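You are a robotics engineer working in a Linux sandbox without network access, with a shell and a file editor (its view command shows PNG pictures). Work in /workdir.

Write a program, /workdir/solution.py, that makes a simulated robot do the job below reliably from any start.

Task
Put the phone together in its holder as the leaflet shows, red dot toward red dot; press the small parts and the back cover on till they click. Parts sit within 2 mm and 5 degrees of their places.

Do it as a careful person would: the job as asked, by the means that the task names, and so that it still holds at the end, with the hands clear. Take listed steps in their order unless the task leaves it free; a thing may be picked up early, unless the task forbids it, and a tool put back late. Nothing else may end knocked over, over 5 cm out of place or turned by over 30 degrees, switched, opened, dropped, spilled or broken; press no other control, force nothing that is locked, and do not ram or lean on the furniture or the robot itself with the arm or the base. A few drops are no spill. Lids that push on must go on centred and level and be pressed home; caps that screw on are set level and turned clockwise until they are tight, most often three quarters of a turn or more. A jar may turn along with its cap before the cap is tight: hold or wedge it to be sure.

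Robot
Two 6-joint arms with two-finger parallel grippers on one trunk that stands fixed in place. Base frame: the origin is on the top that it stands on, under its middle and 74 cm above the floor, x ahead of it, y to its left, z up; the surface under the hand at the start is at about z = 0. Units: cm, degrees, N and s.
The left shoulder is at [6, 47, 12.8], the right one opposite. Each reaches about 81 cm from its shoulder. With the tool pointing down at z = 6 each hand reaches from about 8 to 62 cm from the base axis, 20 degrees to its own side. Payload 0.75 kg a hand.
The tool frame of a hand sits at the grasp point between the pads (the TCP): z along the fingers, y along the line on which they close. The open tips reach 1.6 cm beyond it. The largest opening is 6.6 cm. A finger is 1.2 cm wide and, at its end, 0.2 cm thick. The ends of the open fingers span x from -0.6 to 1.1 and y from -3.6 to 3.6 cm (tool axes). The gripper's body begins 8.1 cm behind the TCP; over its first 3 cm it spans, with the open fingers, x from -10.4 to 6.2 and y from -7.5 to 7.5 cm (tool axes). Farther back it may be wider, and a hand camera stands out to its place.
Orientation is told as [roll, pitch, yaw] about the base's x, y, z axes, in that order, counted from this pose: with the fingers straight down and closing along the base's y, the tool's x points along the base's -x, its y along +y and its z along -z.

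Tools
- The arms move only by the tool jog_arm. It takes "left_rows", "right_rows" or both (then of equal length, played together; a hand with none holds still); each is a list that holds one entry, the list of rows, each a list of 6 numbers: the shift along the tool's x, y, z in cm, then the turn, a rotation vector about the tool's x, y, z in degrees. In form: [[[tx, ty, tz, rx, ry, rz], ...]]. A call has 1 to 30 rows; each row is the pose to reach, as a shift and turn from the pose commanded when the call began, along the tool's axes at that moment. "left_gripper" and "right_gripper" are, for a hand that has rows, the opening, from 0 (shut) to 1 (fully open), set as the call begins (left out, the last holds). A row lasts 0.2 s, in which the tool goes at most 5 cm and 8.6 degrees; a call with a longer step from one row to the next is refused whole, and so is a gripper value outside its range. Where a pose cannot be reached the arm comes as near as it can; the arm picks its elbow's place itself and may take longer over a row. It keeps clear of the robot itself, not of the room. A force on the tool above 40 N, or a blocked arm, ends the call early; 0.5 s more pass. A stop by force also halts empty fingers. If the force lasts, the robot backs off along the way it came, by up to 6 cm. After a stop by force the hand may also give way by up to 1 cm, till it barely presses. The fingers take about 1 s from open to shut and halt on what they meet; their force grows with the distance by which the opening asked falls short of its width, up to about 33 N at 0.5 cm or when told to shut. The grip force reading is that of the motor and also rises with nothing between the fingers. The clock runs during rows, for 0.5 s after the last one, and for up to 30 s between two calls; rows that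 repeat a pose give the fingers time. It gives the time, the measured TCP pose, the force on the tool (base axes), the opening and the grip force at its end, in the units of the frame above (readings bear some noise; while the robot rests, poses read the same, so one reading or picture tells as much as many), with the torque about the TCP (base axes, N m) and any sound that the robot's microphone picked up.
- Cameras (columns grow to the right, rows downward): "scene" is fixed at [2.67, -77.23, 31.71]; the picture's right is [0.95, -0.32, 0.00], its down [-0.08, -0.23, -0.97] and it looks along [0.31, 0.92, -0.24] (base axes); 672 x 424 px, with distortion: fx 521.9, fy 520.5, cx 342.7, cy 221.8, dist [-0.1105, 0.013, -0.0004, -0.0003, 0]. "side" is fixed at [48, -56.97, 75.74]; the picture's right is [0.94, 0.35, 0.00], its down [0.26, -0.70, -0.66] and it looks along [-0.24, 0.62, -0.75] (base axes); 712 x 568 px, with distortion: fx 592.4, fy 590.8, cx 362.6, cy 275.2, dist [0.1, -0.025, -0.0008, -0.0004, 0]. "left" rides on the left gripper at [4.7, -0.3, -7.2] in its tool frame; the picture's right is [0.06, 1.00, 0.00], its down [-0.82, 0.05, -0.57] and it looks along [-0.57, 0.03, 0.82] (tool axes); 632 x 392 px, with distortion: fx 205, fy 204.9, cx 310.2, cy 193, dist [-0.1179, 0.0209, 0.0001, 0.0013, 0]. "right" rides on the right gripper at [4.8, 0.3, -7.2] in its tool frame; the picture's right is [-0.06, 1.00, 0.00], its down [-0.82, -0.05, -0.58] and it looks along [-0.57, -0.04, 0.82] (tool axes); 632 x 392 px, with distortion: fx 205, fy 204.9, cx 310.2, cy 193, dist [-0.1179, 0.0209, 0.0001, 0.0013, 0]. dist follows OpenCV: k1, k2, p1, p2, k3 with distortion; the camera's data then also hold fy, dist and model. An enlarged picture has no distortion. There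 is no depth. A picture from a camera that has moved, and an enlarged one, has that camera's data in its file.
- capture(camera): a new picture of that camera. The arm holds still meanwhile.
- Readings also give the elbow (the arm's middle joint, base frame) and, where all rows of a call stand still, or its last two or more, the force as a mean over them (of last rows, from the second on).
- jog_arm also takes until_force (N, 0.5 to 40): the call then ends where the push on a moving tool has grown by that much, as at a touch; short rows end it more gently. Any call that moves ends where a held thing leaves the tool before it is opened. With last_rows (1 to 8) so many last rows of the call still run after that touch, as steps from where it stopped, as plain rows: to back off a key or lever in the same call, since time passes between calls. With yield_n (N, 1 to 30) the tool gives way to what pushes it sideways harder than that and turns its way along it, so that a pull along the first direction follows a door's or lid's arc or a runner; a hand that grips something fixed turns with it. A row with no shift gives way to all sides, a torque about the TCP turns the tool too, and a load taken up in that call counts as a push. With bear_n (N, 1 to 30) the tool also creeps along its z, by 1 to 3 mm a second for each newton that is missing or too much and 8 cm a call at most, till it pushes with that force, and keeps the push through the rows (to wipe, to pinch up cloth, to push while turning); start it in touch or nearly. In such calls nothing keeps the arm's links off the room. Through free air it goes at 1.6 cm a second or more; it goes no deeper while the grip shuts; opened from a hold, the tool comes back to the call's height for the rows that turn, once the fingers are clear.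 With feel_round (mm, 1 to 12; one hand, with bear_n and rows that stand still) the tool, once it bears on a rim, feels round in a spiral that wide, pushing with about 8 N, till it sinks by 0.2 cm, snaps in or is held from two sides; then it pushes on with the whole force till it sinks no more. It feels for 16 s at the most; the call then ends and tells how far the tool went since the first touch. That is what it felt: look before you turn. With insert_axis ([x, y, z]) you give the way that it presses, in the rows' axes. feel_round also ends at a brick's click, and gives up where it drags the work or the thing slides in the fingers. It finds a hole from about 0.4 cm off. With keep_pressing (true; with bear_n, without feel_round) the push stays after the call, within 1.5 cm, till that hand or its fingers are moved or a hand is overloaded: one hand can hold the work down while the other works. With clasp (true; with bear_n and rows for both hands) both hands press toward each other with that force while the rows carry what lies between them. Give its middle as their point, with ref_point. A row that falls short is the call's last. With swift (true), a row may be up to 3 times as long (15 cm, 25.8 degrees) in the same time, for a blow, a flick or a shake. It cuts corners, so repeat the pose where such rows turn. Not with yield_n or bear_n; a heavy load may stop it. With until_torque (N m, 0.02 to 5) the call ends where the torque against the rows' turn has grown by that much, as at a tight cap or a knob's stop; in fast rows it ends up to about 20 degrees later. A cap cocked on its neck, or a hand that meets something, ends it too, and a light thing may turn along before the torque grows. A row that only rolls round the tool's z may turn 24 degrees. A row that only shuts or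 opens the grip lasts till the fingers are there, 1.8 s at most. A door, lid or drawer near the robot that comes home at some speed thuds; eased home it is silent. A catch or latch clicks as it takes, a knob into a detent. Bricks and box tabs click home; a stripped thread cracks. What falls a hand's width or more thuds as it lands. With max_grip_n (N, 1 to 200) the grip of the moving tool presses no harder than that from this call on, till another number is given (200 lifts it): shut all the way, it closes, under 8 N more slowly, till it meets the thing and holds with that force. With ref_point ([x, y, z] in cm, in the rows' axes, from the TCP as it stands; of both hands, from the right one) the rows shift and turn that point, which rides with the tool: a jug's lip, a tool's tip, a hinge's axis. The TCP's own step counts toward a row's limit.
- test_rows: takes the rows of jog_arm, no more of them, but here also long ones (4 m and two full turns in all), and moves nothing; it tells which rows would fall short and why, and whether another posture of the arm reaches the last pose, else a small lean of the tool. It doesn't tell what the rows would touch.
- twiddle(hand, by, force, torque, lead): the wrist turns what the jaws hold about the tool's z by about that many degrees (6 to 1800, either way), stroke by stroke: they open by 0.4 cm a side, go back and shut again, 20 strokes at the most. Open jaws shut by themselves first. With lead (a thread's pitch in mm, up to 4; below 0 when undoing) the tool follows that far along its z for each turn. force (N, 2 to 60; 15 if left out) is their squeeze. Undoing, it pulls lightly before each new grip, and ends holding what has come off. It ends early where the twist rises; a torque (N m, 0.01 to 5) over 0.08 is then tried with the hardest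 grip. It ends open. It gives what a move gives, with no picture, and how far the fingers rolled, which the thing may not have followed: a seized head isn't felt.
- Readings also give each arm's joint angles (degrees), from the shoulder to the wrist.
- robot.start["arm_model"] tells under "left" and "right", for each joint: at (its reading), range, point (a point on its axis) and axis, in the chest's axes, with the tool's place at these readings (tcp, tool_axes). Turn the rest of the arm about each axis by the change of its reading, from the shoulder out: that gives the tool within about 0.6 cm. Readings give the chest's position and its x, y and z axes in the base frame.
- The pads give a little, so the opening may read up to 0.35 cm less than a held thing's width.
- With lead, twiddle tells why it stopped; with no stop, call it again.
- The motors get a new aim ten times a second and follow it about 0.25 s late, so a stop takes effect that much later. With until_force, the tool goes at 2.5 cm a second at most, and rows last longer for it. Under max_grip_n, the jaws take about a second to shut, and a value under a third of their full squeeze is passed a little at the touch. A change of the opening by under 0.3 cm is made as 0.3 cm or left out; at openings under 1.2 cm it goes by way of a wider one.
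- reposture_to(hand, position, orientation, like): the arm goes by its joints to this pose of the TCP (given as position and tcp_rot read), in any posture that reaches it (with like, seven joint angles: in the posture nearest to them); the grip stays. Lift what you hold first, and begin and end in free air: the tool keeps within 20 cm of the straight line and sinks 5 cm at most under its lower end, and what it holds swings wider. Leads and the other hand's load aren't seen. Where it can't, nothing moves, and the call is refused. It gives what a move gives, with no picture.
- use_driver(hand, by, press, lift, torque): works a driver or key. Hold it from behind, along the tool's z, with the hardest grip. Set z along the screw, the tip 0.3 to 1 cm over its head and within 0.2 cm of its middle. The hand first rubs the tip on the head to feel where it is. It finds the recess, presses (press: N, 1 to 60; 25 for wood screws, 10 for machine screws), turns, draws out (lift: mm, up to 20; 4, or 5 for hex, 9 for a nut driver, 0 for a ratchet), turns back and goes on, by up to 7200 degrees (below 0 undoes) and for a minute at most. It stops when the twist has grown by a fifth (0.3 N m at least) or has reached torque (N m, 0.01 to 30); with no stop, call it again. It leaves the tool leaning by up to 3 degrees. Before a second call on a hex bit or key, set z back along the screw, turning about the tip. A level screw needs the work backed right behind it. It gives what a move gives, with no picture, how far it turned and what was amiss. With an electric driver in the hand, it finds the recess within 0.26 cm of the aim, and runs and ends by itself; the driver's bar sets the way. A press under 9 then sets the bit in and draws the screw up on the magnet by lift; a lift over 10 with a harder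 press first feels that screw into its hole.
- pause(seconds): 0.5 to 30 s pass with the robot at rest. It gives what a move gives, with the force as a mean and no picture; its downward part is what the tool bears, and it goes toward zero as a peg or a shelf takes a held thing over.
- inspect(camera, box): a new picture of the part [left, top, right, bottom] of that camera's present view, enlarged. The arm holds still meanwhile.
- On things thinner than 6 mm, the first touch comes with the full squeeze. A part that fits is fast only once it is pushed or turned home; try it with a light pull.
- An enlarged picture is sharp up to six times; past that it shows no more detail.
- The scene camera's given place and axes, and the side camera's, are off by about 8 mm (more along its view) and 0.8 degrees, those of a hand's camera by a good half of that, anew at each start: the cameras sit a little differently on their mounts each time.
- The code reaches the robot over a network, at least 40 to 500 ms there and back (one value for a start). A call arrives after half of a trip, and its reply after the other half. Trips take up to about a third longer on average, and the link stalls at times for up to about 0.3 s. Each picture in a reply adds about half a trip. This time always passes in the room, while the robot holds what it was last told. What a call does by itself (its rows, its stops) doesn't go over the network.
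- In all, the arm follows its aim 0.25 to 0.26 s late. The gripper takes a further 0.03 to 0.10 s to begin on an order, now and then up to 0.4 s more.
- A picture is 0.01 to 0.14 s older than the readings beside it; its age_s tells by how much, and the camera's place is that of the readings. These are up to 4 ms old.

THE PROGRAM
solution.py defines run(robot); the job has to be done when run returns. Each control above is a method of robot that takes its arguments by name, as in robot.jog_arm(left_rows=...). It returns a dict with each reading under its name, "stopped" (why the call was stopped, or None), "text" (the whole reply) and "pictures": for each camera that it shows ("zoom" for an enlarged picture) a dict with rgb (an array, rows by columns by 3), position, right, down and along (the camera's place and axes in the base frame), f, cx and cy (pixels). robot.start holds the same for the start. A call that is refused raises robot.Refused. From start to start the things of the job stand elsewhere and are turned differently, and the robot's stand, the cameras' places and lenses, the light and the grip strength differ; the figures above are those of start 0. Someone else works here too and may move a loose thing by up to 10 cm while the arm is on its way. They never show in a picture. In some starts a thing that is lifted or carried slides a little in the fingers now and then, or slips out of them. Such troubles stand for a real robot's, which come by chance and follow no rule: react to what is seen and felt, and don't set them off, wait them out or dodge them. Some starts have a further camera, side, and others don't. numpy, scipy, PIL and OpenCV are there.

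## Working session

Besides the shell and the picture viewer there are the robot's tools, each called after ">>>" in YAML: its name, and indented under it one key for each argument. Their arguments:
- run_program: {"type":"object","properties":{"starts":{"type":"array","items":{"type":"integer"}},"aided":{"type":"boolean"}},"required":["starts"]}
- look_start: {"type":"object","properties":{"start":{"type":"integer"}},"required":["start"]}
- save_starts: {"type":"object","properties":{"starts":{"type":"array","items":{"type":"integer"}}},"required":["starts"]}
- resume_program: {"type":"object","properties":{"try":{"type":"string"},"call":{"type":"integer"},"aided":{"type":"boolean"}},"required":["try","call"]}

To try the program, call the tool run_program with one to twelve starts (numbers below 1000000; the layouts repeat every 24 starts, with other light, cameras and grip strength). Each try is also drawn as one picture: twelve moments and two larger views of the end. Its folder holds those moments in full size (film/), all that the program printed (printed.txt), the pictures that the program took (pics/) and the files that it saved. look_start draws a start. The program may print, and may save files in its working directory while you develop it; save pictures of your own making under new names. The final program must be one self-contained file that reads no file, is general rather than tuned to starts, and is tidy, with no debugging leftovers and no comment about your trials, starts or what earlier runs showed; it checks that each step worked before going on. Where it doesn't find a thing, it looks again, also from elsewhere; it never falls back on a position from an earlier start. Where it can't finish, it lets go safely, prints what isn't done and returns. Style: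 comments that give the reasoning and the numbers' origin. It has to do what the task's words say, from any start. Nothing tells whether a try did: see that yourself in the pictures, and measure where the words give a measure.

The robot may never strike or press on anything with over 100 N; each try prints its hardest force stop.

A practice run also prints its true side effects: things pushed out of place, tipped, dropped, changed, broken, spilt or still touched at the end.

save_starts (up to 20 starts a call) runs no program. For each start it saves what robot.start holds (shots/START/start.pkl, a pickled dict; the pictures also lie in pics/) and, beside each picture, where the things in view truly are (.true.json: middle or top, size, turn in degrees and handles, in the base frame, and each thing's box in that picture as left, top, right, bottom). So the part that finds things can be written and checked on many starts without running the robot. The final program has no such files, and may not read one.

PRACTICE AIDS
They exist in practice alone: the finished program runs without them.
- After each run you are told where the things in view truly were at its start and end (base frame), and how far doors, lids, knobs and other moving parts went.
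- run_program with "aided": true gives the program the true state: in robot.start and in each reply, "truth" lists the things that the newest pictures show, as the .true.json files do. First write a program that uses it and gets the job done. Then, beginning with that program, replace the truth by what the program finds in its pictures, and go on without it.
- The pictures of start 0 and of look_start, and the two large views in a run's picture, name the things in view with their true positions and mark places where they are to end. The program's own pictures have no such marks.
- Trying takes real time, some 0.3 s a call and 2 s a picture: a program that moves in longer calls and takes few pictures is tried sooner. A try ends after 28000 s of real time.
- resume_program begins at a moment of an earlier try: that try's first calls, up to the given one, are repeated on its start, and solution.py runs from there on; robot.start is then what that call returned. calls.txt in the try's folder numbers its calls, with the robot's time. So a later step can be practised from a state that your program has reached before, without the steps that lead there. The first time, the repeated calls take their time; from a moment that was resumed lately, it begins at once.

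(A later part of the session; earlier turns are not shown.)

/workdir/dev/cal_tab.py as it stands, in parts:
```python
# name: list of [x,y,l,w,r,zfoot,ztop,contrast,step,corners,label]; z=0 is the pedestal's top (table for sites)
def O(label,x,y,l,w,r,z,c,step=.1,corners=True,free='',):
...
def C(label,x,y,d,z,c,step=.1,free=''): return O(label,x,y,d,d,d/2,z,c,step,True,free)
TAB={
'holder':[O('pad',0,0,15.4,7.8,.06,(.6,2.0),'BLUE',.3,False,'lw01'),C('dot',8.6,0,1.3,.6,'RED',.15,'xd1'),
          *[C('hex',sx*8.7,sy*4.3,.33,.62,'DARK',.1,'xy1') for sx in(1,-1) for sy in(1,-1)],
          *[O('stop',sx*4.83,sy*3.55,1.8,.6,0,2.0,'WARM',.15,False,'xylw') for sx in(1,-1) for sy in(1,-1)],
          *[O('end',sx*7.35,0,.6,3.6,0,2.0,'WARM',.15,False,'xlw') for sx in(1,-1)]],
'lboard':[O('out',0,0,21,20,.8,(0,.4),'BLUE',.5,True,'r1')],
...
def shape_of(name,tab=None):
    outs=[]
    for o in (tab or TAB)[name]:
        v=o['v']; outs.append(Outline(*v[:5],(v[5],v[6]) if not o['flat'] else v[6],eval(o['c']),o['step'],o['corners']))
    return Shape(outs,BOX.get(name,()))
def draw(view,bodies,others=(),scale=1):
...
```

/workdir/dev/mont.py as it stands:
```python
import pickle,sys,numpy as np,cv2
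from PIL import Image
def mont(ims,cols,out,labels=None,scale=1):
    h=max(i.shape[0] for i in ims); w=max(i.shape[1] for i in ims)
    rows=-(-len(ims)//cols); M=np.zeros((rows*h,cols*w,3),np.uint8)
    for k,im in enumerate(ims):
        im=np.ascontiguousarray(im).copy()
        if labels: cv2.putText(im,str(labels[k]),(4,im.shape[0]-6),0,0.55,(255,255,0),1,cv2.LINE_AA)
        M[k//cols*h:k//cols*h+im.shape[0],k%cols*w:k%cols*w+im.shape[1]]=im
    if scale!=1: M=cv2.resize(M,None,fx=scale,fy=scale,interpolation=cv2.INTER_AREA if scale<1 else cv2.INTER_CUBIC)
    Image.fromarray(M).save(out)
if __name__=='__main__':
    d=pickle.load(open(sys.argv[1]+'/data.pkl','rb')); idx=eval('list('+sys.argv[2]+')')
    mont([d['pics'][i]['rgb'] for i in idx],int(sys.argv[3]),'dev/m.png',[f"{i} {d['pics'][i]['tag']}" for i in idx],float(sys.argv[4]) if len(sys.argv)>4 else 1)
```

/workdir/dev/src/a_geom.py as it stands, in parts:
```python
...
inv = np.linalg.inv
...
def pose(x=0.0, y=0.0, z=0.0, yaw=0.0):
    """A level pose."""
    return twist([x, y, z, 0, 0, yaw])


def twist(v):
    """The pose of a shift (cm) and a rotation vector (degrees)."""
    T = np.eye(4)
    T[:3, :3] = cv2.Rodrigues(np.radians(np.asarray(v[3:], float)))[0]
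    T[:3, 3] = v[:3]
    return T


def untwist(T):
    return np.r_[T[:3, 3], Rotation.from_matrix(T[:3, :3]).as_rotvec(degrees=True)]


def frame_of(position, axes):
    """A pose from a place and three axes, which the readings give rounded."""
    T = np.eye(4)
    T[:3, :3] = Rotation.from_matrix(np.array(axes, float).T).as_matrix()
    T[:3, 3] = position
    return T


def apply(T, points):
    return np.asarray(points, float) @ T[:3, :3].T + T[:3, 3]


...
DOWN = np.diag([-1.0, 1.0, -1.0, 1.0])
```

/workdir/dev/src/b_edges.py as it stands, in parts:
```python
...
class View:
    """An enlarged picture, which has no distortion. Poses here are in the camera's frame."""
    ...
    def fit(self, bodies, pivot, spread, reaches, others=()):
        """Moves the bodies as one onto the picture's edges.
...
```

View /workdir/dev/m.png

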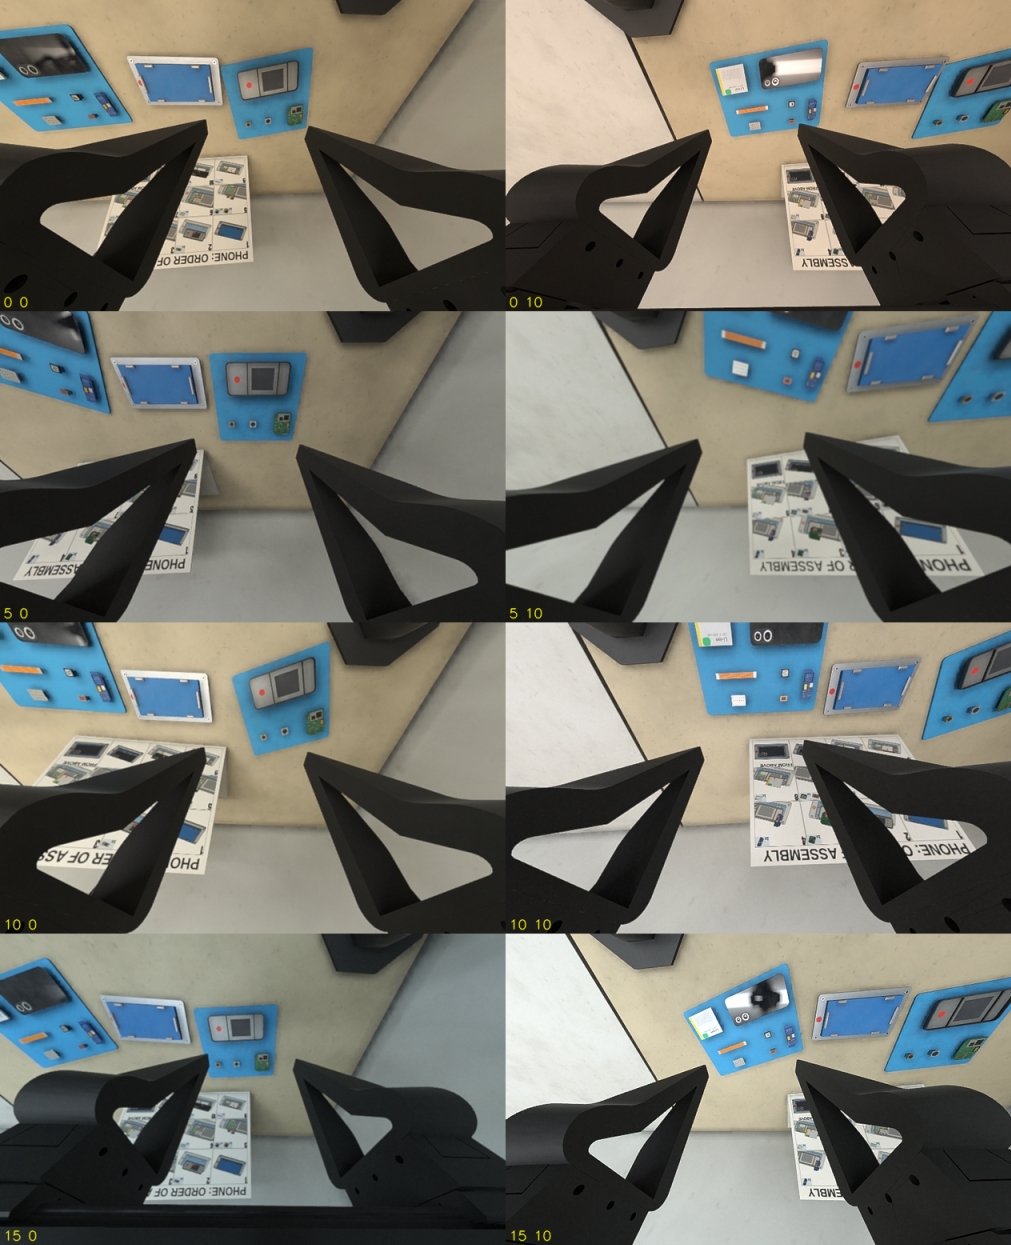

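```bash
cd /workdir/dev; ls e*.py; grep -l "007\|step" e[2-4].py; cat e3.py; python3 - <<'E'
import pickle,numpy as np
d=pickle.load(open('../runs/007_start0/data.pkl','rb'))
for i,p in enumerate(d['pics']):
    if i>=16 and i<26: print(i,p['cam'],p['box'],p['tag'],p['f'],p['read']['left_position'],p['read']['left_tcp_rot'],p['position'])
E
```

```text
e1.py
e10.py
e11.py
e12.py
e13.py
e14.py
e15.py
e16.py
e17.py
e18.py
e2.py
e3.py
e4.py
e5.py
e6.py
e7.py
e8.py
e9.py
e2.py
e3.py
def run(robot):
    b=Bot(robot); K=Kin(robot.start['arm_model']['left'])
    b.go('right',pose([30,-40,20],[0,0,0]))
    b.go('left',pose([33,5,14],[0,0,0]))
    b.go('left',pose([33.5,5,8],[0,0,0]))
    J=lambda:np.array(b.last['left_joint angles'])[[0,1,3,4,5,6]]
    qm=lambda:K.ik(b.meas('left'),J())
    rec=[]
    def cmd(qs,tag):
        b.play('left',[K.fk(q) for q in qs]); rec.append((tag,b.last['time_s'],qs[-1].copy(),qm(),J(),b.last['left_position']))
    def pause(t,tag):
        b.last=robot.pause(seconds=t); rec.append((tag,b.last['time_s'],rec[-1][2],qm(),J(),b.last['left_position']))
    q=K.ik(b.cmd['left'],J())
    q=q+2*np.array([1,-1,1,1,1,1]); cmd([q],'step')
    for i in range(10): pause(2,'pause')
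    v=np.array([1,-1,1,1,1,1]); q=q-4*v; cmd([q+3*v,q+2*v,q+v,q],'step')
    for i in range(10): cmd([q]*8,'rows')
    cen=np.array([-.05,-.75,-.45,.0,-.33,.08]); B=np.array([.33,.9,.6,.2,.2,.3])
    # pulses of growing size about the middle of the band
    for n in (1,3):
      for sg in(1,-1):
        for a in(.5,.7,.8,.9,1,1.1,1.2,1.3,1.5,1.5):
            m=qm()+cen
            cmd([m+sg*a*B]*n+[m],f'pulse {n} {sg*a}')
    # slow ramps
    for sg in(1,-1):
        q=qm()+cen
        for i in range(60):
            q=q+sg*.05*np.array([1,1,1,1,1,1]); cmd([q],'ramp')
    pickle.dump(rec,open('rec.pkl','wb'))
16 right None right open 0.25 205.0 [27.83, 51.95, 9.92] [-0.3, 0.8, -0.1] [ 25.12 -47.78  17.3 ]
17 right [205, 100, 415, 230] right open 0.0 581.8 [27.83, 51.96, 9.92] [-0.3, 0.8, -0.1] [ 25.05 -47.81  17.33]
18 left [135, 0, 485, 217] step0 310.2 [33.24, 5.1, 5.91] [0.4, 0.2, -0.2] [28.67  4.71 13.09]
19 left [135, 0, 485, 217] step 0 2 310.2 [33.3, 5.26, 5.66] [0.8, 0.5, -0.2] [28.76  4.82 12.88]
20 left [135, 0, 485, 217] step 0 5 310.2 [33.52, 5.38, 5.56] [1.0, 0.6, -0.2] [29.01  4.9  12.82]
21 left [135, 0, 485, 217] step 0 8 310.2 [33.75, 5.21, 5.41] [1.0, 0.6, -0.2] [29.27  4.79 12.64]
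22 left [135, 0, 485, 217] step 0 11 310.2 [34.02, 5.25, 5.46] [1.0, 0.6, -0.2] [29.49  4.77 12.71]
23 left [135, 0, 485, 217] step 0 14 310.2 [34.07, 5.21, 5.46] [0.9, 0.6, -0.2] [29.53  4.75 12.69]
24 left [135, 0, 485, 217] step 0 17 310.2 [34.05, 5.24, 5.34] [1.0, 0.6, -0.2] [29.51  4.79 12.57]
25 left [135, 0, 485, 217] step 0 20 310.2 [33.83, 5.34, 5.07] [1.2, 0.7, -0.1] [29.29  4.83 12.31]
```

```bash
cd /workdir/dev; cat > t2.py <<'E'
import pickle,time
for f in('src/a_geom.py','src/b_edges.py','cal_tab.py'): exec(open(f).read())
from mont import mont
np.set_printoptions(precision=2,suppress=True,linewidth=200)
d=pickle.load(open('../runs/007_start0/data.pkl','rb'))
S={n:shape_of(n) for n in TAB}
W=pose(30.5,6,0,-88)
ims=[];P0=None
for i in range(18,67):
    v=View(d['pics'][i]); C=inv(v.read)
    dark=(v.rgb.sum(2)<150).astype('u1'); v.masked=cv2.dilate(cv2.morphologyEx(dark,cv2.MORPH_OPEN,np.ones((9,9))),np.ones((9,9)))
    B=[(S['holder'],C@W)]
    m,q=v.fit(B,np.eye(4),[1,1,1,4,4,4],[60,40,30,20,12,8,5,3,2,2] if i==18 else [12,8,5,3,2,2])
    W=v.read@m@C@W
    r=d['pics'][i]['read']; 
    # the fingertips in the holder's frame, true vs read
    tip=np.array([0.3,-1.2,9.8])
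    Tc=inv(m@C@B[0][1]@inv(B[0][1])@inv(C)@B[0][1])
    if P0 is None: P0=W
    E=P0@inv(W)  # error motion in base frame
    p=apply(v.read,tip)
    print(i,d['pics'][i]['tag'],np.array(r['left_position']),np.array(r['left_tcp_rot']),'tip err mm',(apply(E,p)-p)*10,'rot',untwist(E)[3:],round(q,2))
    if i in(18,30,50,66): ims.append(draw(v,[(s,m@T) for s,T in B]))
mont(ims,2,'m.png')
E
python3 t2.py
```

```text
18 step0 [33.24  5.1   5.91] [ 0.4  0.2 -0.2] tip err mm [-0.  0. -0.] rot [-0.  0.  0.] 0.32
19 step 0 2 [33.3   5.26  5.66] [ 0.8  0.5 -0.2] tip err mm [-1.06 -0.19 -0.92] rot [ 0.47 -1.29  0.19] 0.31
20 step 0 5 [33.52  5.38  5.56] [ 1.   0.6 -0.2] tip err mm [-1.29 -0.6  -1.8 ] rot [ 1.12 -2.68  0.43] 0.35
21 step 0 8 [33.75  5.21  5.41] [ 1.   0.6 -0.2] tip err mm [-1.85 -2.12 -2.99] rot [ 2.39 -5.51  0.96] 0.35
22 step 0 11 [34.02  5.25  5.46] [ 1.   0.6 -0.2] tip err mm [-1.58 -2.59 -3.07] rot [ 2.98 -6.45  1.13] 0.35
23 step 0 14 [34.07  5.21  5.46] [ 0.9  0.6 -0.2] tip err mm [-1.75 -2.85 -3.21] rot [ 3.16 -6.86  1.19] 0.34
24 step 0 17 [34.05  5.24  5.34] [ 1.   0.6 -0.2] tip err mm [-1.89 -2.68 -3.41] rot [ 3.06 -6.75  1.17] 0.35
25 step 0 20 [33.83  5.34  5.07] [ 1.2  0.7 -0.1] tip err mm [-2.16 -2.49 -4.38] rot [ 2.75 -6.56  1.15] 0.37
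26 step 0 23 [33.55  5.31  4.93] [ 1.4  0.8 -0.2] tip err mm [-2.85 -2.84 -4.91] rot [ 2.57 -6.54  1.16] 0.38
27 step 0 26 [33.25  5.44  4.58] [ 1.7  1.  -0.2] tip err mm [-3.65 -2.85 -6.18] rot [ 2.56 -7.    1.27] 0.41
28 step 0 29 [32.97  5.38  4.7 ] [ 1.7  1.  -0.2] tip err mm [-4.38 -3.28 -6.21] rot [ 2.61 -7.62  1.46] 0.34
29 step 0 32 [32.59  5.5   4.63] [ 1.8  1.  -0.1] tip err mm [-4.35 -1.29 -3.99] rot [ 0.51 -2.78  0.22] 0.19
30 step 0 35 [32.3   5.51  4.64] [ 1.8  1.  -0.1] tip err mm [-5.11 -0.5  -2.96] rot [-0.33 -1.85 -0.24] 0.18
31 step 0 38 [32.27  5.53  4.68] [ 1.8  1.  -0.1] tip err mm [-5.13 -0.81 -3.15] rot [-0.02 -2.19 -0.02] 0.17
32 step 0 41 [32.33  5.43  4.91] [ 1.7  1.  -0.1] tip err mm [-4.96 -1.01 -2.57] rot [ 0.05 -2.43  0.06] 0.22
33 step 0 44 [32.6   5.32  5.17] [ 1.4  0.8 -0.2] tip err mm [-4.41 -1.61 -2.46] rot [ 0.77 -3.27  0.38] 0.23
34 step 0 47 [33.02  5.28  5.57] [ 1.1  0.6 -0.2] tip err mm [-3.8  -2.36 -2.16] rot [ 1.75 -4.65  0.87] 0.31
35 step 1 2 [33.18  5.29  5.46] [ 0.9  0.5 -0.2] tip err mm [-4.19 -2.98 -3.12] rot [ 2.56 -6.54  1.26] 0.32
36 step 1 5 [33.13  5.67  5.02] [ 1.3  0.8 -0.2] tip err mm [-4.83 -2.72 -4.92] rot [ 3.03 -7.62  1.47] 0.34
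37 step 1 8 [33.02  6.    4.61] [ 1.7  1.  -0.2] tip err mm [-5.25 -3.03 -6.41] rot [ 3.62 -8.55  1.86] 0.33
38 step 1 11 [33.14  6.21  4.54] [ 1.6  1.  -0.2] tip err mm [-5.69 -1.66 -5.63] rot [ 3.48 -8.38  1.68] 0.36
39 step 1 14 [33.12  6.25  4.62] [ 1.7  1.  -0.2] tip err mm [-7.14 -2.68 -5.94] rot [  4.04 -11.48   2.27] 0.34
40 step 1 17 [33.2   6.09  4.93] [ 1.5  0.9 -0.2] tip err mm [-6.8  -2.63 -4.97] rot [  4.12 -10.74   2.1 ] 0.33
41 step 1 20 [33.35  5.9   5.36] [ 1.3  0.7 -0.2] tip err mm [ -3.28  -5.63 -10.19] rot [  3.81 -11.65   1.93] 0.39
42 step 1 23 [33.45  5.57  5.51] [ 1.1  0.6 -0.2] tip err mm [  4.24  -7.78 -20.33] rot [ 2.03 -8.68  1.01] 0.54
43 step 1 26 [33.31  5.25  5.47] [ 1.1  0.6 -0.2] tip err mm [  4.73  -8.27 -21.01] rot [ 1.77 -8.67  0.91] 0.44
44 step 1 29 [33.29  4.98  5.51] [ 1.1  0.5 -0.2] tip err mm [  4.74  -8.44 -20.92] rot [ 1.74 -9.04  0.95] 0.45
45 step 1 32 [33.36  4.76  5.47] [ 1.1  0.6 -0.1] tip err mm [  4.76  -8.51 -20.44] rot [ 1.88 -9.2   1.01] 0.45
46 step 1 35 [33.39  4.44  5.49] [ 1.1  0.6 -0.1] tip err mm [  5.1   -8.3  -20.55] rot [ 1.88 -9.19  1.03] 0.5
47 step 1 38 [33.43  4.39  5.48] [ 1.   0.5 -0.1] tip err mm [  5.32  -8.47 -20.62] rot [ 1.89 -9.1   1.05] 0.5
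48 step 1 41 [33.33  4.51  5.21] [ 1.2  0.6 -0.2] tip err mm [  5.26  -8.58 -20.8 ] rot [ 1.76 -9.29  1.  ] 0.46
49 step 1 44 [33.16  4.8   4.67] [ 1.6  0.9 -0.2] tip err mm [  6.54  -8.37 -22.95] rot [ 1.68 -5.88  0.88] 0.49
50 step 1 47 [33.08  5.09  4.52] [ 1.8  1.  -0.2] tip err mm [  5.69  -8.7  -22.27] rot [ 1.37 -8.8   0.75] 0.49
51 step 2 2 [33.11  5.17  4.75] [ 1.7  1.  -0.2] tip err mm [  6.37  -8.84 -22.91] rot [ 1.32 -7.4   0.59] 0.46
52 step 2 5 [33.04  5.32  4.98] [ 2.   1.1 -0.2] tip err mm [  5.72  -8.55 -22.99] rot [ 1.35 -7.35  0.63] 0.53
53 step 2 8 [33.02  5.4   5.17] [ 2.1  1.2 -0.2] tip err mm [  5.81  -8.39 -23.1 ] rot [ 1.34 -7.15  0.64] 0.53
54 step 2 11 [33.09  5.36  5.54] [ 2.1  1.2 -0.2] tip err mm [  5.38  -8.4  -22.26] rot [ 1.44 -7.78  0.68] 0.45
55 step 2 14 [33.15  5.28  5.62] [ 1.8  1.1 -0.2] tip err mm [  4.93  -8.6  -21.92] rot [ 1.68 -8.26  0.82] 0.45
56 step 2 17 [33.24  5.12  5.54] [ 1.3  0.7 -0.2] tip err mm [  4.7   -8.44 -21.22] rot [ 1.7  -8.81  0.92] 0.43
57 step 2 20 [33.26  5.13  5.4 ] [ 1.2  0.6 -0.2] tip err mm [  4.92  -8.45 -21.09] rot [ 1.76 -8.66  0.95] 0.45
58 step 2 23 [33.23  5.18  5.23] [ 1.2  0.6 -0.2] tip err mm [  4.98  -8.16 -21.4 ] rot [ 1.72 -8.46  0.91] 0.43
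59 step 2 26 [33.27  5.17  5.1 ] [ 1.   0.5 -0.2] tip err mm [  5.39  -8.5  -21.78] rot [ 1.61 -8.17  0.79] 0.44
60 step 2 29 [33.22  5.22  4.89] [ 0.9  0.5 -0.2] tip err mm [  4.66  -8.38 -20.49] rot [ 1.98 -9.7   1.08] 0.46
61 step 2 32 [33.31  5.1   4.86] [ 0.6  0.3 -0.2] tip err mm [  5.28  -8.4  -21.08] rot [ 1.65 -9.3   0.88] 0.42
62 step 2 35 [33.35  5.09  4.74] [ 0.5  0.2 -0.2] tip err mm [  5.51  -8.64 -21.2 ] rot [ 1.5  -8.72  0.78] 0.5
63 step 2 38 [33.25  5.22  4.66] [ 0.9  0.4 -0.2] tip err mm [  5.73  -8.42 -21.79] rot [ 1.54 -8.18  0.78] 0.48
64 step 2 41 [33.2   5.32  4.68] [ 1.2  0.7 -0.2] tip err mm [  5.29  -8.55 -21.61] rot [ 1.64 -8.85  0.85] 0.49
65 step 2 44 [33.16  5.39  4.76] [ 1.5  0.8 -0.2] tip err mm [  4.28  -8.32 -20.15] rot [  2.03 -10.13   1.22] 0.49
66 step 2 47 [33.19  5.41  4.93] [ 1.6  0.9 -0.2] tip err mm [  5.23  -8.45 -21.68] rot [ 1.5  -8.71  0.81] 0.49
```

View /workdir/dev/m.png

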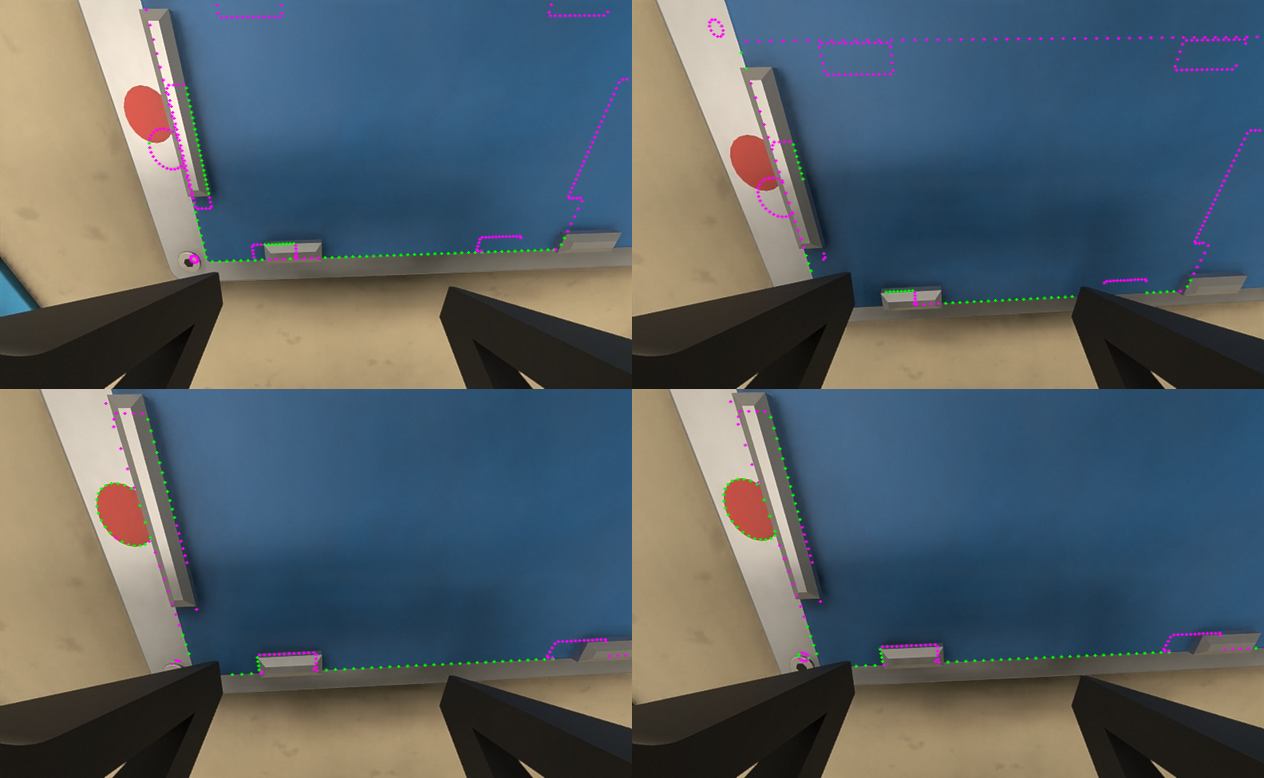

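```bash
cd /workdir/dev; cat > src/b_edges.py <<'E'


# ---------------------------------------------------------------- edge models

# How the inside of an outline differs from its outside, as a direction in RGB. Only the sign along
# this direction is used, so the light's brightness and colour do not matter. ANY takes every step.
BLUE = np.array([-1.0, 0.0, 1.0]) / np.sqrt(2)
LIGHT = np.ones(3) / np.sqrt(3)
RED = np.array([2.0, -1.0, -1.0]) / np.sqrt(6)
GREEN = np.array([-1.0, 2.0, -1.0]) / np.sqrt(6)
WARM, DARK, ANY = -BLUE, -LIGHT, np.zeros(3)
GRAIN = 6.0  # grey levels: smaller steps are the camera's noise


def spread_over(length, step):
    count = int(np.ceil(length / step - 0.05))
    return (np.arange(count) + 0.5) / max(count, 1)


class Outline:
    """A rectangle with round corners (a circle where they meet), as points on its edge.

    z is one height, or (foot, top) for an upright side: of such a side the camera sees the foot
    against the background where it faces the camera, and the top elsewhere.
    """

    def __init__(self, x, y, length, width, radius, z, contrast, step=0.1, corners=True):
        a, b = length / 2 - radius, width / 2 - radius
        spots, normals = [], []
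        for k, (cx, cy, run) in enumerate([(a, b, b), (-a, b, a), (-a, -b, b), (a, -b, a)]):
            n = np.array([np.cos(k * np.pi / 2), np.sin(k * np.pi / 2)])
            for s in spread_over(2 * run, step):
                spots.append([cx, cy] + radius * n + 2 * run * s * np.array([n[1], -n[0]]))
                normals.append(n)
            for s in spread_over(radius * np.pi / 2 if corners else 0, step):
                n = np.array([np.cos((k + s) * np.pi / 2), np.sin((k + s) * np.pi / 2)])
                spots.append([cx, cy] + radius * n)
                normals.append(n)
        spots, count = np.array(spots) + [x, y], len(spots)
        self.foot = np.c_[spots, np.full(count, np.min(z))]
        self.top = np.c_[spots, np.full(count, np.max(z))]
        self.along = np.cross([0, 0, 1.0], np.c_[normals, np.zeros(count)])
        self.contrast = np.tile(contrast, (count, 1))


class Edge:
    """A straight edge that, seen from above, has the thing on its left."""

    def __init__(self, start, end, contrast, step=0.1):
        run = np.subtract(end, start)
        self.foot = self.top = start + np.outer(spread_over(np.linalg.norm(run), step), run)
        self.along = np.tile(run / np.linalg.norm(run), (len(self.top), 1))
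        self.contrast = np.tile(contrast, (len(self.top), 1))


class Shape:
    """A rigid thing: its outlines, and boxes (x, y, length, width, foot, top) that hide others."""

    def __init__(self, outlines, boxes=()):
        self.foot, self.top, self.along, self.contrast = (
            np.vstack([getattr(outline, name) for outline in outlines])
            for name in ("foot", "top", "along", "contrast"))
        self.outward = np.cross(self.along, [0, 0, 1.0])
        self.boxes = [(np.array([x - a / 2, y - b / 2, z0]), np.array([x + a / 2, y + b / 2, z1]))
                      for x, y, a, b, z0, z1 in boxes]

    def hides(self, eye, points, margin):
        """Which points lie behind a box, seen from eye; all in this shape's own frame."""
        hidden = np.zeros(len(points), bool)
        ray = eye - points
        ray[np.abs(ray) < 1e-9] = 1e-9
        grow = np.array([margin, margin, 0.0]) - 0.015  # a box does not hide its own edges
        for low, high in self.boxes:
            t0, t1 = (low - grow - points) / ray, (high + grow - points) / ray
            enter, leave = np.minimum(t0, t1).max(1), np.maximum(t0, t1).min(1)
            hidden |= (enter < leave) & (leave > 0) & (enter < 1)
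        return hidden


# ---------------------------------------------------------------- pictures

class View:
    """An enlarged picture, which has no distortion, and the pose that its camera is taken to have."""

    def __init__(self, picture):
        self.rgb = np.asarray(picture["rgb"])[..., :3].astype(np.float32)
        self.f, self.centre = picture["f"], np.array([picture["cx"], picture["cy"]])
        self.read = frame_of(picture["position"], [picture[k] for k in ("right", "down", "along")])
        self.pose = self.read
        self.size = np.array(self.rgb.shape[1::-1])
        self.masked = np.zeros(self.rgb.shape[:2], np.uint8)

    def local(self, points):
        return (points - self.pose[:3, 3]) @ self.pose[:3, :3]

    def project(self, points):
        local = self.local(points)
        return self.centre + self.f * local[..., :2] / np.maximum(local[..., 2:], 0.1)

    def colours(self, pixels):
        pixels = pixels.astype(np.float32)
        return cv2.remap(self.rgb, pixels[..., 0], pixels[..., 1], cv2.INTER_LINEAR,
                         borderMode=cv2.BORDER_REPLICATE)

    def free(self, pixels):
        """Which pixels lie in the picture and not on the fingers."""
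        inside = ((pixels > 3) & (pixels < self.size - 4)).all(-1)
        u, v = np.moveaxis(np.where(inside[..., None], pixels, 0).round().astype(int), -1, 0)
        return inside & (self.masked[v, u] == 0)

    def edges(self, bodies, others=()):
        """The visible edge points of (shape, pose) pairs: place, direction and contrast."""
        found, eye = [], self.pose[:3, 3]
        blockers = [(shape, T, inv(T)) for shape, T in [*bodies, *others] if shape.boxes]
        for shape, T in bodies:
            facing = ((apply(inv(T), eye) - shape.top) * shape.outward).sum(1) > 0
            points = apply(T, np.where(facing[:, None], shape.foot, shape.top))
            keep = self.free(self.project(points))
            for other, U, back in blockers:
                margin = 0 if other is shape and U is T else 0.04
                keep[keep] = ~other.hides(apply(back, eye), apply(back, points[keep]), margin)
            found.append((points[keep], shape.along[keep] @ T[:3, :3].T, shape.contrast[keep]))
        return [np.vstack(column) for column in zip(*found)]

    def across(self, points, along):
        """The pixels of edge points and their outward normals in the picture."""
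        pixels = self.project(points)
        step = self.project(points + 0.01 * along) - pixels
        step /= np.linalg.norm(step, axis=1, keepdims=True) + 1e-12
        return pixels, np.c_[-step[:, 1], step[:, 0]]

    def steps(self, pixels, normals, contrast, reach):
        """Where within reach (pixels) along each normal the colour steps most, and how strongly."""
        if not len(pixels):
            return np.zeros(0), np.zeros(0)
        offsets = np.arange(-reach - 2.5, reach + 2.6, 0.5)
        line = pixels[:, None] + offsets[:, None] * normals[:, None]
        side = np.c_[normals[:, 1], -normals[:, 0]][:, None]
        profile = sum(self.colours(line + s * side) for s in (-1.2, 0, 1.2)) / 3
        fall = (profile[:, :-4] + profile[:, 1:-3] - profile[:, 3:-1] - profile[:, 4:]) / 2
        strength = np.where(contrast.any(1)[:, None], np.einsum("nkc,nc->nk", fall, contrast),
                            np.linalg.norm(fall, axis=2))
        offsets, middle = offsets[3:-3], strength[:, 1:-1]
        peak = (middle >= strength[:, :-2]) & (middle > strength[:, 2:]) & self.free(line[:, 3:-3])
        worth = np.where(peak, np.sqrt(np.maximum(middle, 0)), 0)
        best = (worth * np.exp(-0.5 * (offsets / reach) ** 2)).argmax(1)
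        row = np.arange(len(best))
        left, mid, right = (strength[row, best + i] for i in range(3))
        fine = 0.25 * (left - right) / np.minimum(left - 2 * mid + right, -1e-6)
        return offsets[best] + np.clip(fine, -0.5, 0.5), worth[row, best] ** 2

    def match(self, bodies, others, pivot, reach):
        """For each visible edge point: how far the picture's edge lies off it (pixels), that
        edge's strength, and the pixels that the point moves per cm and degree about pivot."""
        points, along, contrast = self.edges(bodies, others)
        pixels, normals = self.across(points, along)
        local = self.local(points)
        pull = np.c_[normals, -(normals * local[:, :2]).sum(1) / local[:, 2]] * self.f / local[:, 2:]
        pull = pull @ self.pose[:3, :3].T
        turn = np.radians(np.cross(points - pivot[:3, 3], pull))
        slopes = np.c_[pull @ pivot[:3, :3], turn @ pivot[:3, :3]]
        return (*self.steps(pixels, normals, contrast, reach), slopes)


def fit(views, bodies, pivot, doubt, reaches, others=()):
    """Moves the bodies as one onto the edges in the views; others only hide them.

    doubt says how far the given poses may be off (3 in cm, 3 in degrees, in the frame pivot), and
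    reaches holds the search widths in pixels, coarse to fine. Returns the move and the share of
    the visible edge points that were then found within a pixel.
    """
    move, prior = np.eye(4), np.diag(1 / np.square(doubt))
    for reach in reaches:
        moved = [(shape, move @ T) for shape, T in bodies]
        matches = [view.match(moved, others, move @ pivot, reach) for view in views]
        offset, strength, J = (np.concatenate(column) for column in zip(*matches))
        if len(offset) < 12:
            return np.eye(4), 0.0
        so_far = untwist(inv(pivot) @ move @ pivot)
        # Neighbouring points share their errors, so each counts for less than its own scatter.
        trust = np.clip((strength - GRAIN) / (3 * GRAIN), 0, 1) / max(0.7, reach / 4) ** 2
        change = np.zeros(6)
        for width in np.geomspace(1.5 * reach, max(1.0, reach / 3), 5):
            weight = trust * np.maximum(0, 1 - ((offset - J @ change) / width) ** 2) ** 2
            change = np.linalg.solve(J.T @ (weight[:, None] * J) + prior,
                                     J.T @ (weight * offset) - prior @ so_far)
        move = move @ pivot @ twist(change) @ inv(pivot)
    return move, np.mean((np.abs(offset - J @ change) < 1.0) & (strength > GRAIN))
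E
cat > cal_f.py <<'E'
import pickle,time
for f in('src/a_geom.py','src/b_edges.py','cal_tab.py'): exec(open(f).read())
from mont import mont
from lib0 import pose as tcp_pose
np.set_printoptions(precision=3,suppress=True,linewidth=200)
TIP=DOWN@pose(z=-1.6)
def corners(p,side,opening):
    w,t,ax,ay,cx,cy,g=p
    m=np.array([1,side,1.]); o=np.array([0,opening/2+g,0])
    P=dict(a=[-w-ax*L,t+ay*L,L],no=[-w,t,0],ni=[-w,0,0],fi=[w,0,0],c=[w+cx*L,cy*L,L])
    return [(np.array(v)+o)*m for v in P.values()]
L=2.0
def pts(p,opening):
    out=[]
    for side in(1,-1):
        c=corners(p,side,opening)
        for k,(i,j,s0,s1,n) in enumerate([(0,1,0,.93,20),(2,3,.1,.9,16),(3,4,.05,1,20),(1,2,.35,.65,2)]):
            s=np.linspace(s0,s1,n)[:,None]; d=(c[j]-c[i])/np.linalg.norm(c[j]-c[i])*side
            out.append(np.c_[c[i]+s*(c[j]-c[i]),np.tile(d,(n,1)),np.full(n,k)])
    return np.vstack(out)
p=np.array([.5,.14,.42,.49,.2,.1,0.])
cams=[]
for s in(0,5,10,15):
    d=pickle.load(open(f'../runs/024_start{s}/data.pkl','rb'))
    for h,i0 in(('left',0),('right',10)):
        vs=[]
        for i in(0,3,4,5,6,8,9):
            q=d['pics'][i0+i]; v=View(q); v.open=q['read'][h+'_opening']; vs.append(v)
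        H=tcp_pose(q['read'][h+'_position'],q['read'][h+'_tcp_rot'])@TIP
        cams.append(dict(name=f'{s}{h}',vs=vs,M0=inv(H)@v.read,x=np.zeros(6)))
def cam(c,x): 
    M=c['M0'].copy(); M[:3,3]+=x[:3]; M[:3,:3]=M[:3,:3]@twist([0,0,0,*x[3:]])[:3,:3]; return M
for it,reach in enumerate([30,20,12,30,15,8,5,3,2,2]):
    obs=[]
    for c in cams:
        o=[]
        for v in (c['vs'][:1] if it<3 else c['vs'][1:]):
            v.pose=cam(c,c['x']); P=pts(p,v.open); px,n=v.across(P[:,:3],P[:,3:6]); off,st=v.steps(px,n,np.tile(DARK,(len(P),1)),reach)
            k=(st>15)&v.free(px)
            if v.open<2.5: k&=P[:,6]!=2
            o.append((v,k,px+off[:,None]*n,n))
        obs.append(o)
    def res(z):
        pp=z[:7] if it>3 else p; r=[(z[:7]-p)*.01]
        for c,o,x in zip(cams,obs,z[7:].reshape(-1,6)):
            r.append(x/[1,1,1,.45,.45,.45]*.3)
            for v,k,q,n in o:
                v.pose=cam(c,x); r.append((((v.project(pts(pp,v.open)[:,:3])-q)*n).sum(1))[k])
        return np.concatenate(r)
    z=least_squares(res,np.r_[p,np.concatenate([c['x'] for c in cams])],loss='cauchy',f_scale=max(.5,reach/4),max_nfev=8).x
    p=z[:7]
    for c,x in zip(cams,z[7:].reshape(-1,6)): c['x']=x
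    r=res(z); print(reach,p,np.median(abs(r)),np.mean(abs(r)<1))
for c in cams: print(c['name'],c['x'],c['M0'][:3,3],[v.open for v in c['vs']])
pickle.dump({c['name']:cam(c,c['x']) for c in cams},open('mounts.pkl','wb'))
ims=[]
for c in cams[:4]:
  for v in(c['vs'][2],):
    v.pose=cam(c,c['x']); im=v.rgb.astype('u1').copy()
    for q in v.project(pts(p,v.open)[:,:3]): cv2.circle(im,(int(q[0]*16),int(q[1]*16)),14,(0,255,0),-1,cv2.LINE_AA,4)
    ims.append(im)
mont(ims,2,'m.png')
E
time python3 cal_f.py
```

```text
30 [0.5  0.14 0.42 0.49 0.2  0.1  0.  ] 0.9123912153089933 0.5325077399380805
20 [0.5  0.14 0.42 0.49 0.2  0.1  0.  ] 0.2276327286624522 0.9379450661241099
12 [0.5  0.14 0.42 0.49 0.2  0.1  0.  ] 0.17131570865090667 0.9735234215885947
30 [0.5  0.14 0.42 0.49 0.2  0.1  0.  ] 0.41210673227988215 0.850942655145326
15 [ 0.499  0.154  0.213  0.456  0.335  0.094 -0.009] 0.13622992211164178 0.982690794649882
8 [ 0.5    0.156  0.201  0.457  0.347  0.096 -0.009] 0.12387378829625703 0.9894034536891679
5 [ 0.501  0.157  0.201  0.456  0.347  0.096 -0.009] 0.1170808194646101 0.9950787401574803
3 [ 0.501  0.157  0.201  0.456  0.347  0.097 -0.009] 0.11567000729286175 0.9976340694006309
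2 [ 0.501  0.157  0.201  0.456  0.347  0.096 -0.009] 0.11419383620771917 0.998422090729783
2 [ 0.501  0.157  0.201  0.456  0.346  0.096 -0.009] 0.11366803492890129 0.9982248520710059
0left [ 0.619 -0.288 -0.427 -0.485 -0.107 -0.265] [-4.618 -0.355  8.783] [6.61, 6.61, 6.61, 3.99, 2.01, 6.61, 6.61]
0right [ 0.206  0.327  0.504 -0.112 -0.23   0.417] [-4.848  0.201  8.842] [6.61, 6.61, 6.61, 3.99, 2.01, 6.57, 6.57]
5left [ 0.615  0.197 -0.867 -0.013 -0.162  0.048] [-4.883 -0.209  8.785] [6.6, 6.6, 6.6, 4.0, 2.0, 6.6, 6.6]
5right [ 0.776  0.175 -0.902 -0.531 -0.12   0.218] [-4.687  0.375  8.811] [6.6, 6.6, 6.6, 4.0, 2.0, 6.6, 6.6]
10left [ 0.397 -0.297 -0.641 -0.651  0.192  0.597] [-4.63  -0.355  8.767] [6.59, 6.59, 6.59, 4.0, 2.02, 6.59, 6.59]
10right [ 1.039  0.327 -0.481 -0.224 -0.344 -0.008] [-4.857  0.257  8.807] [6.59, 6.59, 6.59, 4.0, 2.02, 6.55, 6.55]
15left [ 0.264 -0.107  0.989 -0.65   0.243  0.104] [-4.893 -0.315  8.775] [6.6, 6.6, 6.6, 3.99, 2.01, 6.57, 6.57]
15right [-0.075  0.188  0.318 -0.364  0.288  0.034] [-4.681  0.433  8.837] [6.6, 6.6, 6.6, 3.99, 2.01, 6.6, 6.6]
real	0m22.520s
user	0m26.775s
sys	0m0.364s
```

View /workdir/dev/m.png

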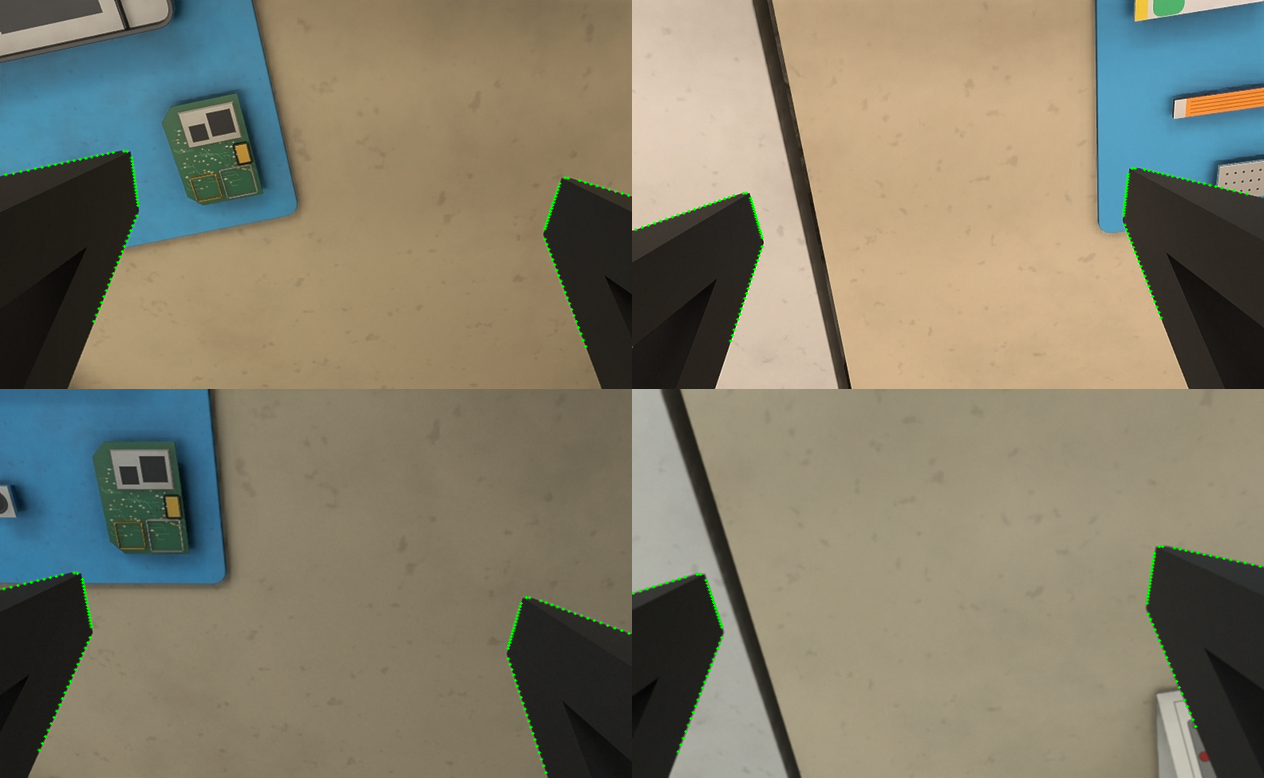

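```bash
cd /workdir/dev; python3 - <<'E'
import pickle,json,numpy as np
d=pickle.load(open('../shots/0/start.pkl','rb'))
print([k for k in d]); print({k:v for k,v in d['pictures']['left'].items() if k!='rgb'})
print(d['arm_model']['left']); print(d['text'][:600])
r=pickle.load(open('../runs/024_start0/data.pkl','rb'))
print(r['log'][3]['r']); print({k:v for k,v in r['pics'][4].items() if k not in('rgb','read')})
E
cat ../shots/0/pics/*side.true.json | head -c 1500
```

```text
['stopped', 'text', 'time_s', 'left_position', 'left_tcp_rot', 'left_contact_force', 'left_torque', 'left_opening', 'left_gripper_force', 'left_joint angles', 'left_elbow', 'right_position', 'right_tcp_rot', 'right_contact_force', 'right_torque', 'right_opening', 'right_gripper_force', 'right_joint angles', 'right_elbow', 'chest position', 'chest axes', 'pictures', 'arm_model']
{'position': array([32.8 , 18.25, 28.77]), 'right': array([-0.0544,  0.9985,  0.0132]), 'down': array([0.8257, 0.0375, 0.563 ]), 'along': array([ 0.5615,  0.0415, -0.8264]), 'f': 205.0, 'cx': 310.2, 'cy': 193.0, 'fy': 204.9, 'dist': array([-1.179e-01,  2.090e-02,  1.000e-04,  1.300e-03,  0.000e+00]), 'model': 'radial', 'age_s': 0.02}
{'at': [42.09, 13.19, 0.0, 75.26, 0.07, 92.82, 41.79], 'range': [[-175.0, 175.0], [-104.0, 70.0], [0.0, 0.0], [2.0, 178.0], [-175.0, 175.0], [-105.0, 126.0], [-175.0, 175.0]], 'point': [[6.0, 47.0, -4.8], [6.0, 47.0, 0.0], [6.0, 47.0, 0.0], [15.38, 38.52, 27.85], [30.22, 25.12, 28.39], [37.64, 18.42, 28.66], [37.46, 18.57, 18.19]], 'axis': [[0.0, 0.0, -1.0], [0.6703, 0.7421, 0.0], [0.0, 0.0, 0.0], [0.6703, 0.7421, 0.0], [-0.7418, 0.6701, -0.0271], [0.6703, 0.7421, -0.0012], [0.0172, -0.014, 0.9998]], 'slides': [False, False, False, False, False, False, False], 'tcp': [37.3, 18.7, 8.7], 'tool_axes':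 [[-0.9999, 0.0044, 0.0165], [0.0046, 0.9999, 0.0139], [-0.0164, 0.014, -0.9998]]}
time_s: 0.0
left_position: [37.3, 18.68, 21.48]
left_tcp_rot: [0.8, 0.9, -0.3]
left_contact_force: [0.7, -0.3, 0.3]
left_torque: [-0.01, -0.02, -0.03]
left_opening: 6.61
left_gripper_force: 0.0
left_joint angles: [42.1, 13.2, 0.0, 75.3, 0.1, 92.8, 41.8]
left_elbow: [15.41, 38.5, 40.71]
right_position: [32.23, -14.21, 21.51]
right_tcp_rot: [-0.9, 0.8, 0.3]
right_contact_force: [0.7, 0.1, 0.4]
right_torque: [0.02, -0.01, 0.03]
right_opening: 6.61
right_gripper_force: 0.0
right_joint angles: [51.3, 12.7, 0.0, 75.9, 0.0, 92.6, 51.0]
right_elbow: [13.79, -37.29, 40.81]
chest position: [0.03, -0.01,
{'stopped': None, 'text': "time_s: 14.5\nleft_position: [28.27, 41.79, 25.73]\nleft_tcp_rot: [0.2, 1.1, 0.0]\nleft_contact_force: [3.2, -2.1, 1.9]\nleft_torque: [0.03, 0.04, 0.04]\nleft_opening: 6.61\nleft_gripper_force: 0.1\nleft_joint angles: [13.1, -23.6, 0.0, 107.9, 0.1, 96.9, 13.1]\nleft_elbow: [-0.4, 48.51, 42.7]\nright_position: [28.06, -41.89, 25.62]\nright_tcp_rot: [-0.2, 0.9, 0.1]\nright_contact_force: [1.8, 0.3, 0.8]\nright_torque: [-0.04, -0.06, -0.05]\nright_opening: 6.61\nright_gripper_force: 0.1\nright_joint angles: [13.0, -24.2, 0.0, 108.5, 0.1, 96.7, 12.9]\nright_elbow: [-0.7, -48.5, 42.59]\nleft joints allow a turn about the tool's z of: [180.0, -160.0]\nchest position: [0.03, -0.01, 12.79]\nchest axes: [[1.0, 0.0, 0.0], [0.0, 1.0, 0.0], [0.0, 0.0, 1.0]]", 'time_s': 14.5, 'left_position': [28.27, 41.79, 25.73], 'left_tcp_rot': [0.2, 1.1, 0.0], 'left_contact_force': [3.2, -2.1, 1.9], 'left_torque': [0.03, 0.04, 0.04], 'left_opening': 6.61, 'left_gripper_force': 0.1, 'left_joint angles': [13.1, -23.6, 0.0, 107.9, 0.1, 96.9, 13.1], 'left_elbow': [-0.4, 48.51, 42.7], 'right_position': [28.06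, -41.89, 25.62], 'right_tcp_rot': [-0.2, 0.9, 0.1], 'right_contact_force': [1.8, 0.3, 0.8], 'right_torque': [-0.04, -0.06, -0.05], 'right_opening': 6.61, 'right_gripper_force': 0.1, 'right_joint angles': [13.0, -24.2, 0.0, 108.5, 0.1, 96.7, 12.9], 'right_elbow': [-0.7, -48.5, 42.59], "left joints allow a turn about the tool's z of": [180.0, -160.0], 'chest position': [0.03, -0.01, 12.79], 'chest axes': [[1.0, 0.0, 0.0], [0.0, 1.0, 0.0], [0.0, 0.0, 1.0]]}
{'position': array([23.78, 41.41, 32.98]), 'right': array([-0.0591,  0.9982,  0.003 ]), 'down': array([0.8266, 0.0472, 0.5608]), 'along': array([ 0.5596,  0.0356, -0.828 ]), 'f': 580.1, 'cx': 317.6, 'cy': 295.4, 'age_s': 0.044, 'cam': 'left', 'box': [205, 95, 415, 225], 'tag': 'open 1', 'truth': None, 'ncall': 5}
{"time_s": 0.0, "things": [{"name": "phone frame", "centre": [28.1, 29.3, 1.8], "size": [14.0, 6.4, 0.8], "yaw": -79.0, "tilt": 0, "foot_top_z": [1.4, 2.3], "box": [411, 168, 448, 220]}, {"name": "main board", "centre": [36.6, 37.7, 1.5], "size": [4.3, 5.9, 0.3], "yaw": -79.0, "tilt": 0, "foot_top_z": [1.4, 1.7], "box": [467, 171, 497, 187]}, {"name": "charging board", "centre": [33.8, -10.2, 1.6], "size": [2.1, 5.9, 0.4], "yaw": -84.0, "tilt": 0, "foot_top_z": [1.4, 1.8], "box": [369, 356, 410, 375]}, {"name": "phone battery", "centre": [25.6, -30.5, 1.6], "size": [6.5, 5.9, 0.4], "yaw": -84.0, "tilt": 0, "foot_top_z": [1.4, 1.8], "box": [248, 441, 309, 501]}, {"name": "large camera", "centre": [38.1, 30.3, 1.6], "size": [1.6, 1.6, 0.4], "yaw": -79.0, "tilt": 0, "foot_top_z": [1.4, 1.8], "box": [476, 199, 485, 207]}, {"name": "small camera", "centre": [39.1, 24.8, 1.6], "size": [1.3, 1.3, 0.4], "yaw": -79.0, "tilt": 0, "foot_top_z": [1.4, 1.8], "box": [475, 219, 483, 226]}, {"name": "loudspeaker", "centre": [32.0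, -15.8, 1.6], "size": [1.6, 1.5, 0.4], "yaw": -84.0, "tilt": 0, "foot_top_z": [1.4, 1.8], "box": [359, 385, 372, 398]}, {"name": "vibration motor", "centre": [36.8, -15.3, 1.6], "size": [1.6, 1.0, 0.3], "yaw": -84.0, "tilt": 0, "foot_top_z": [1.4, 1.7], "box": [393, 393, 403, 405]}, {"name": "board shield", "centre": [37.8, -25.9, 1.4], "size": [3.2, 2.2, 0.3], "yaw": -84.0, "tilt": 0, "foot_top_z": [1.3, 1.5], "box": [368, 456, 390, 485]}, {"name": "connector strip
```

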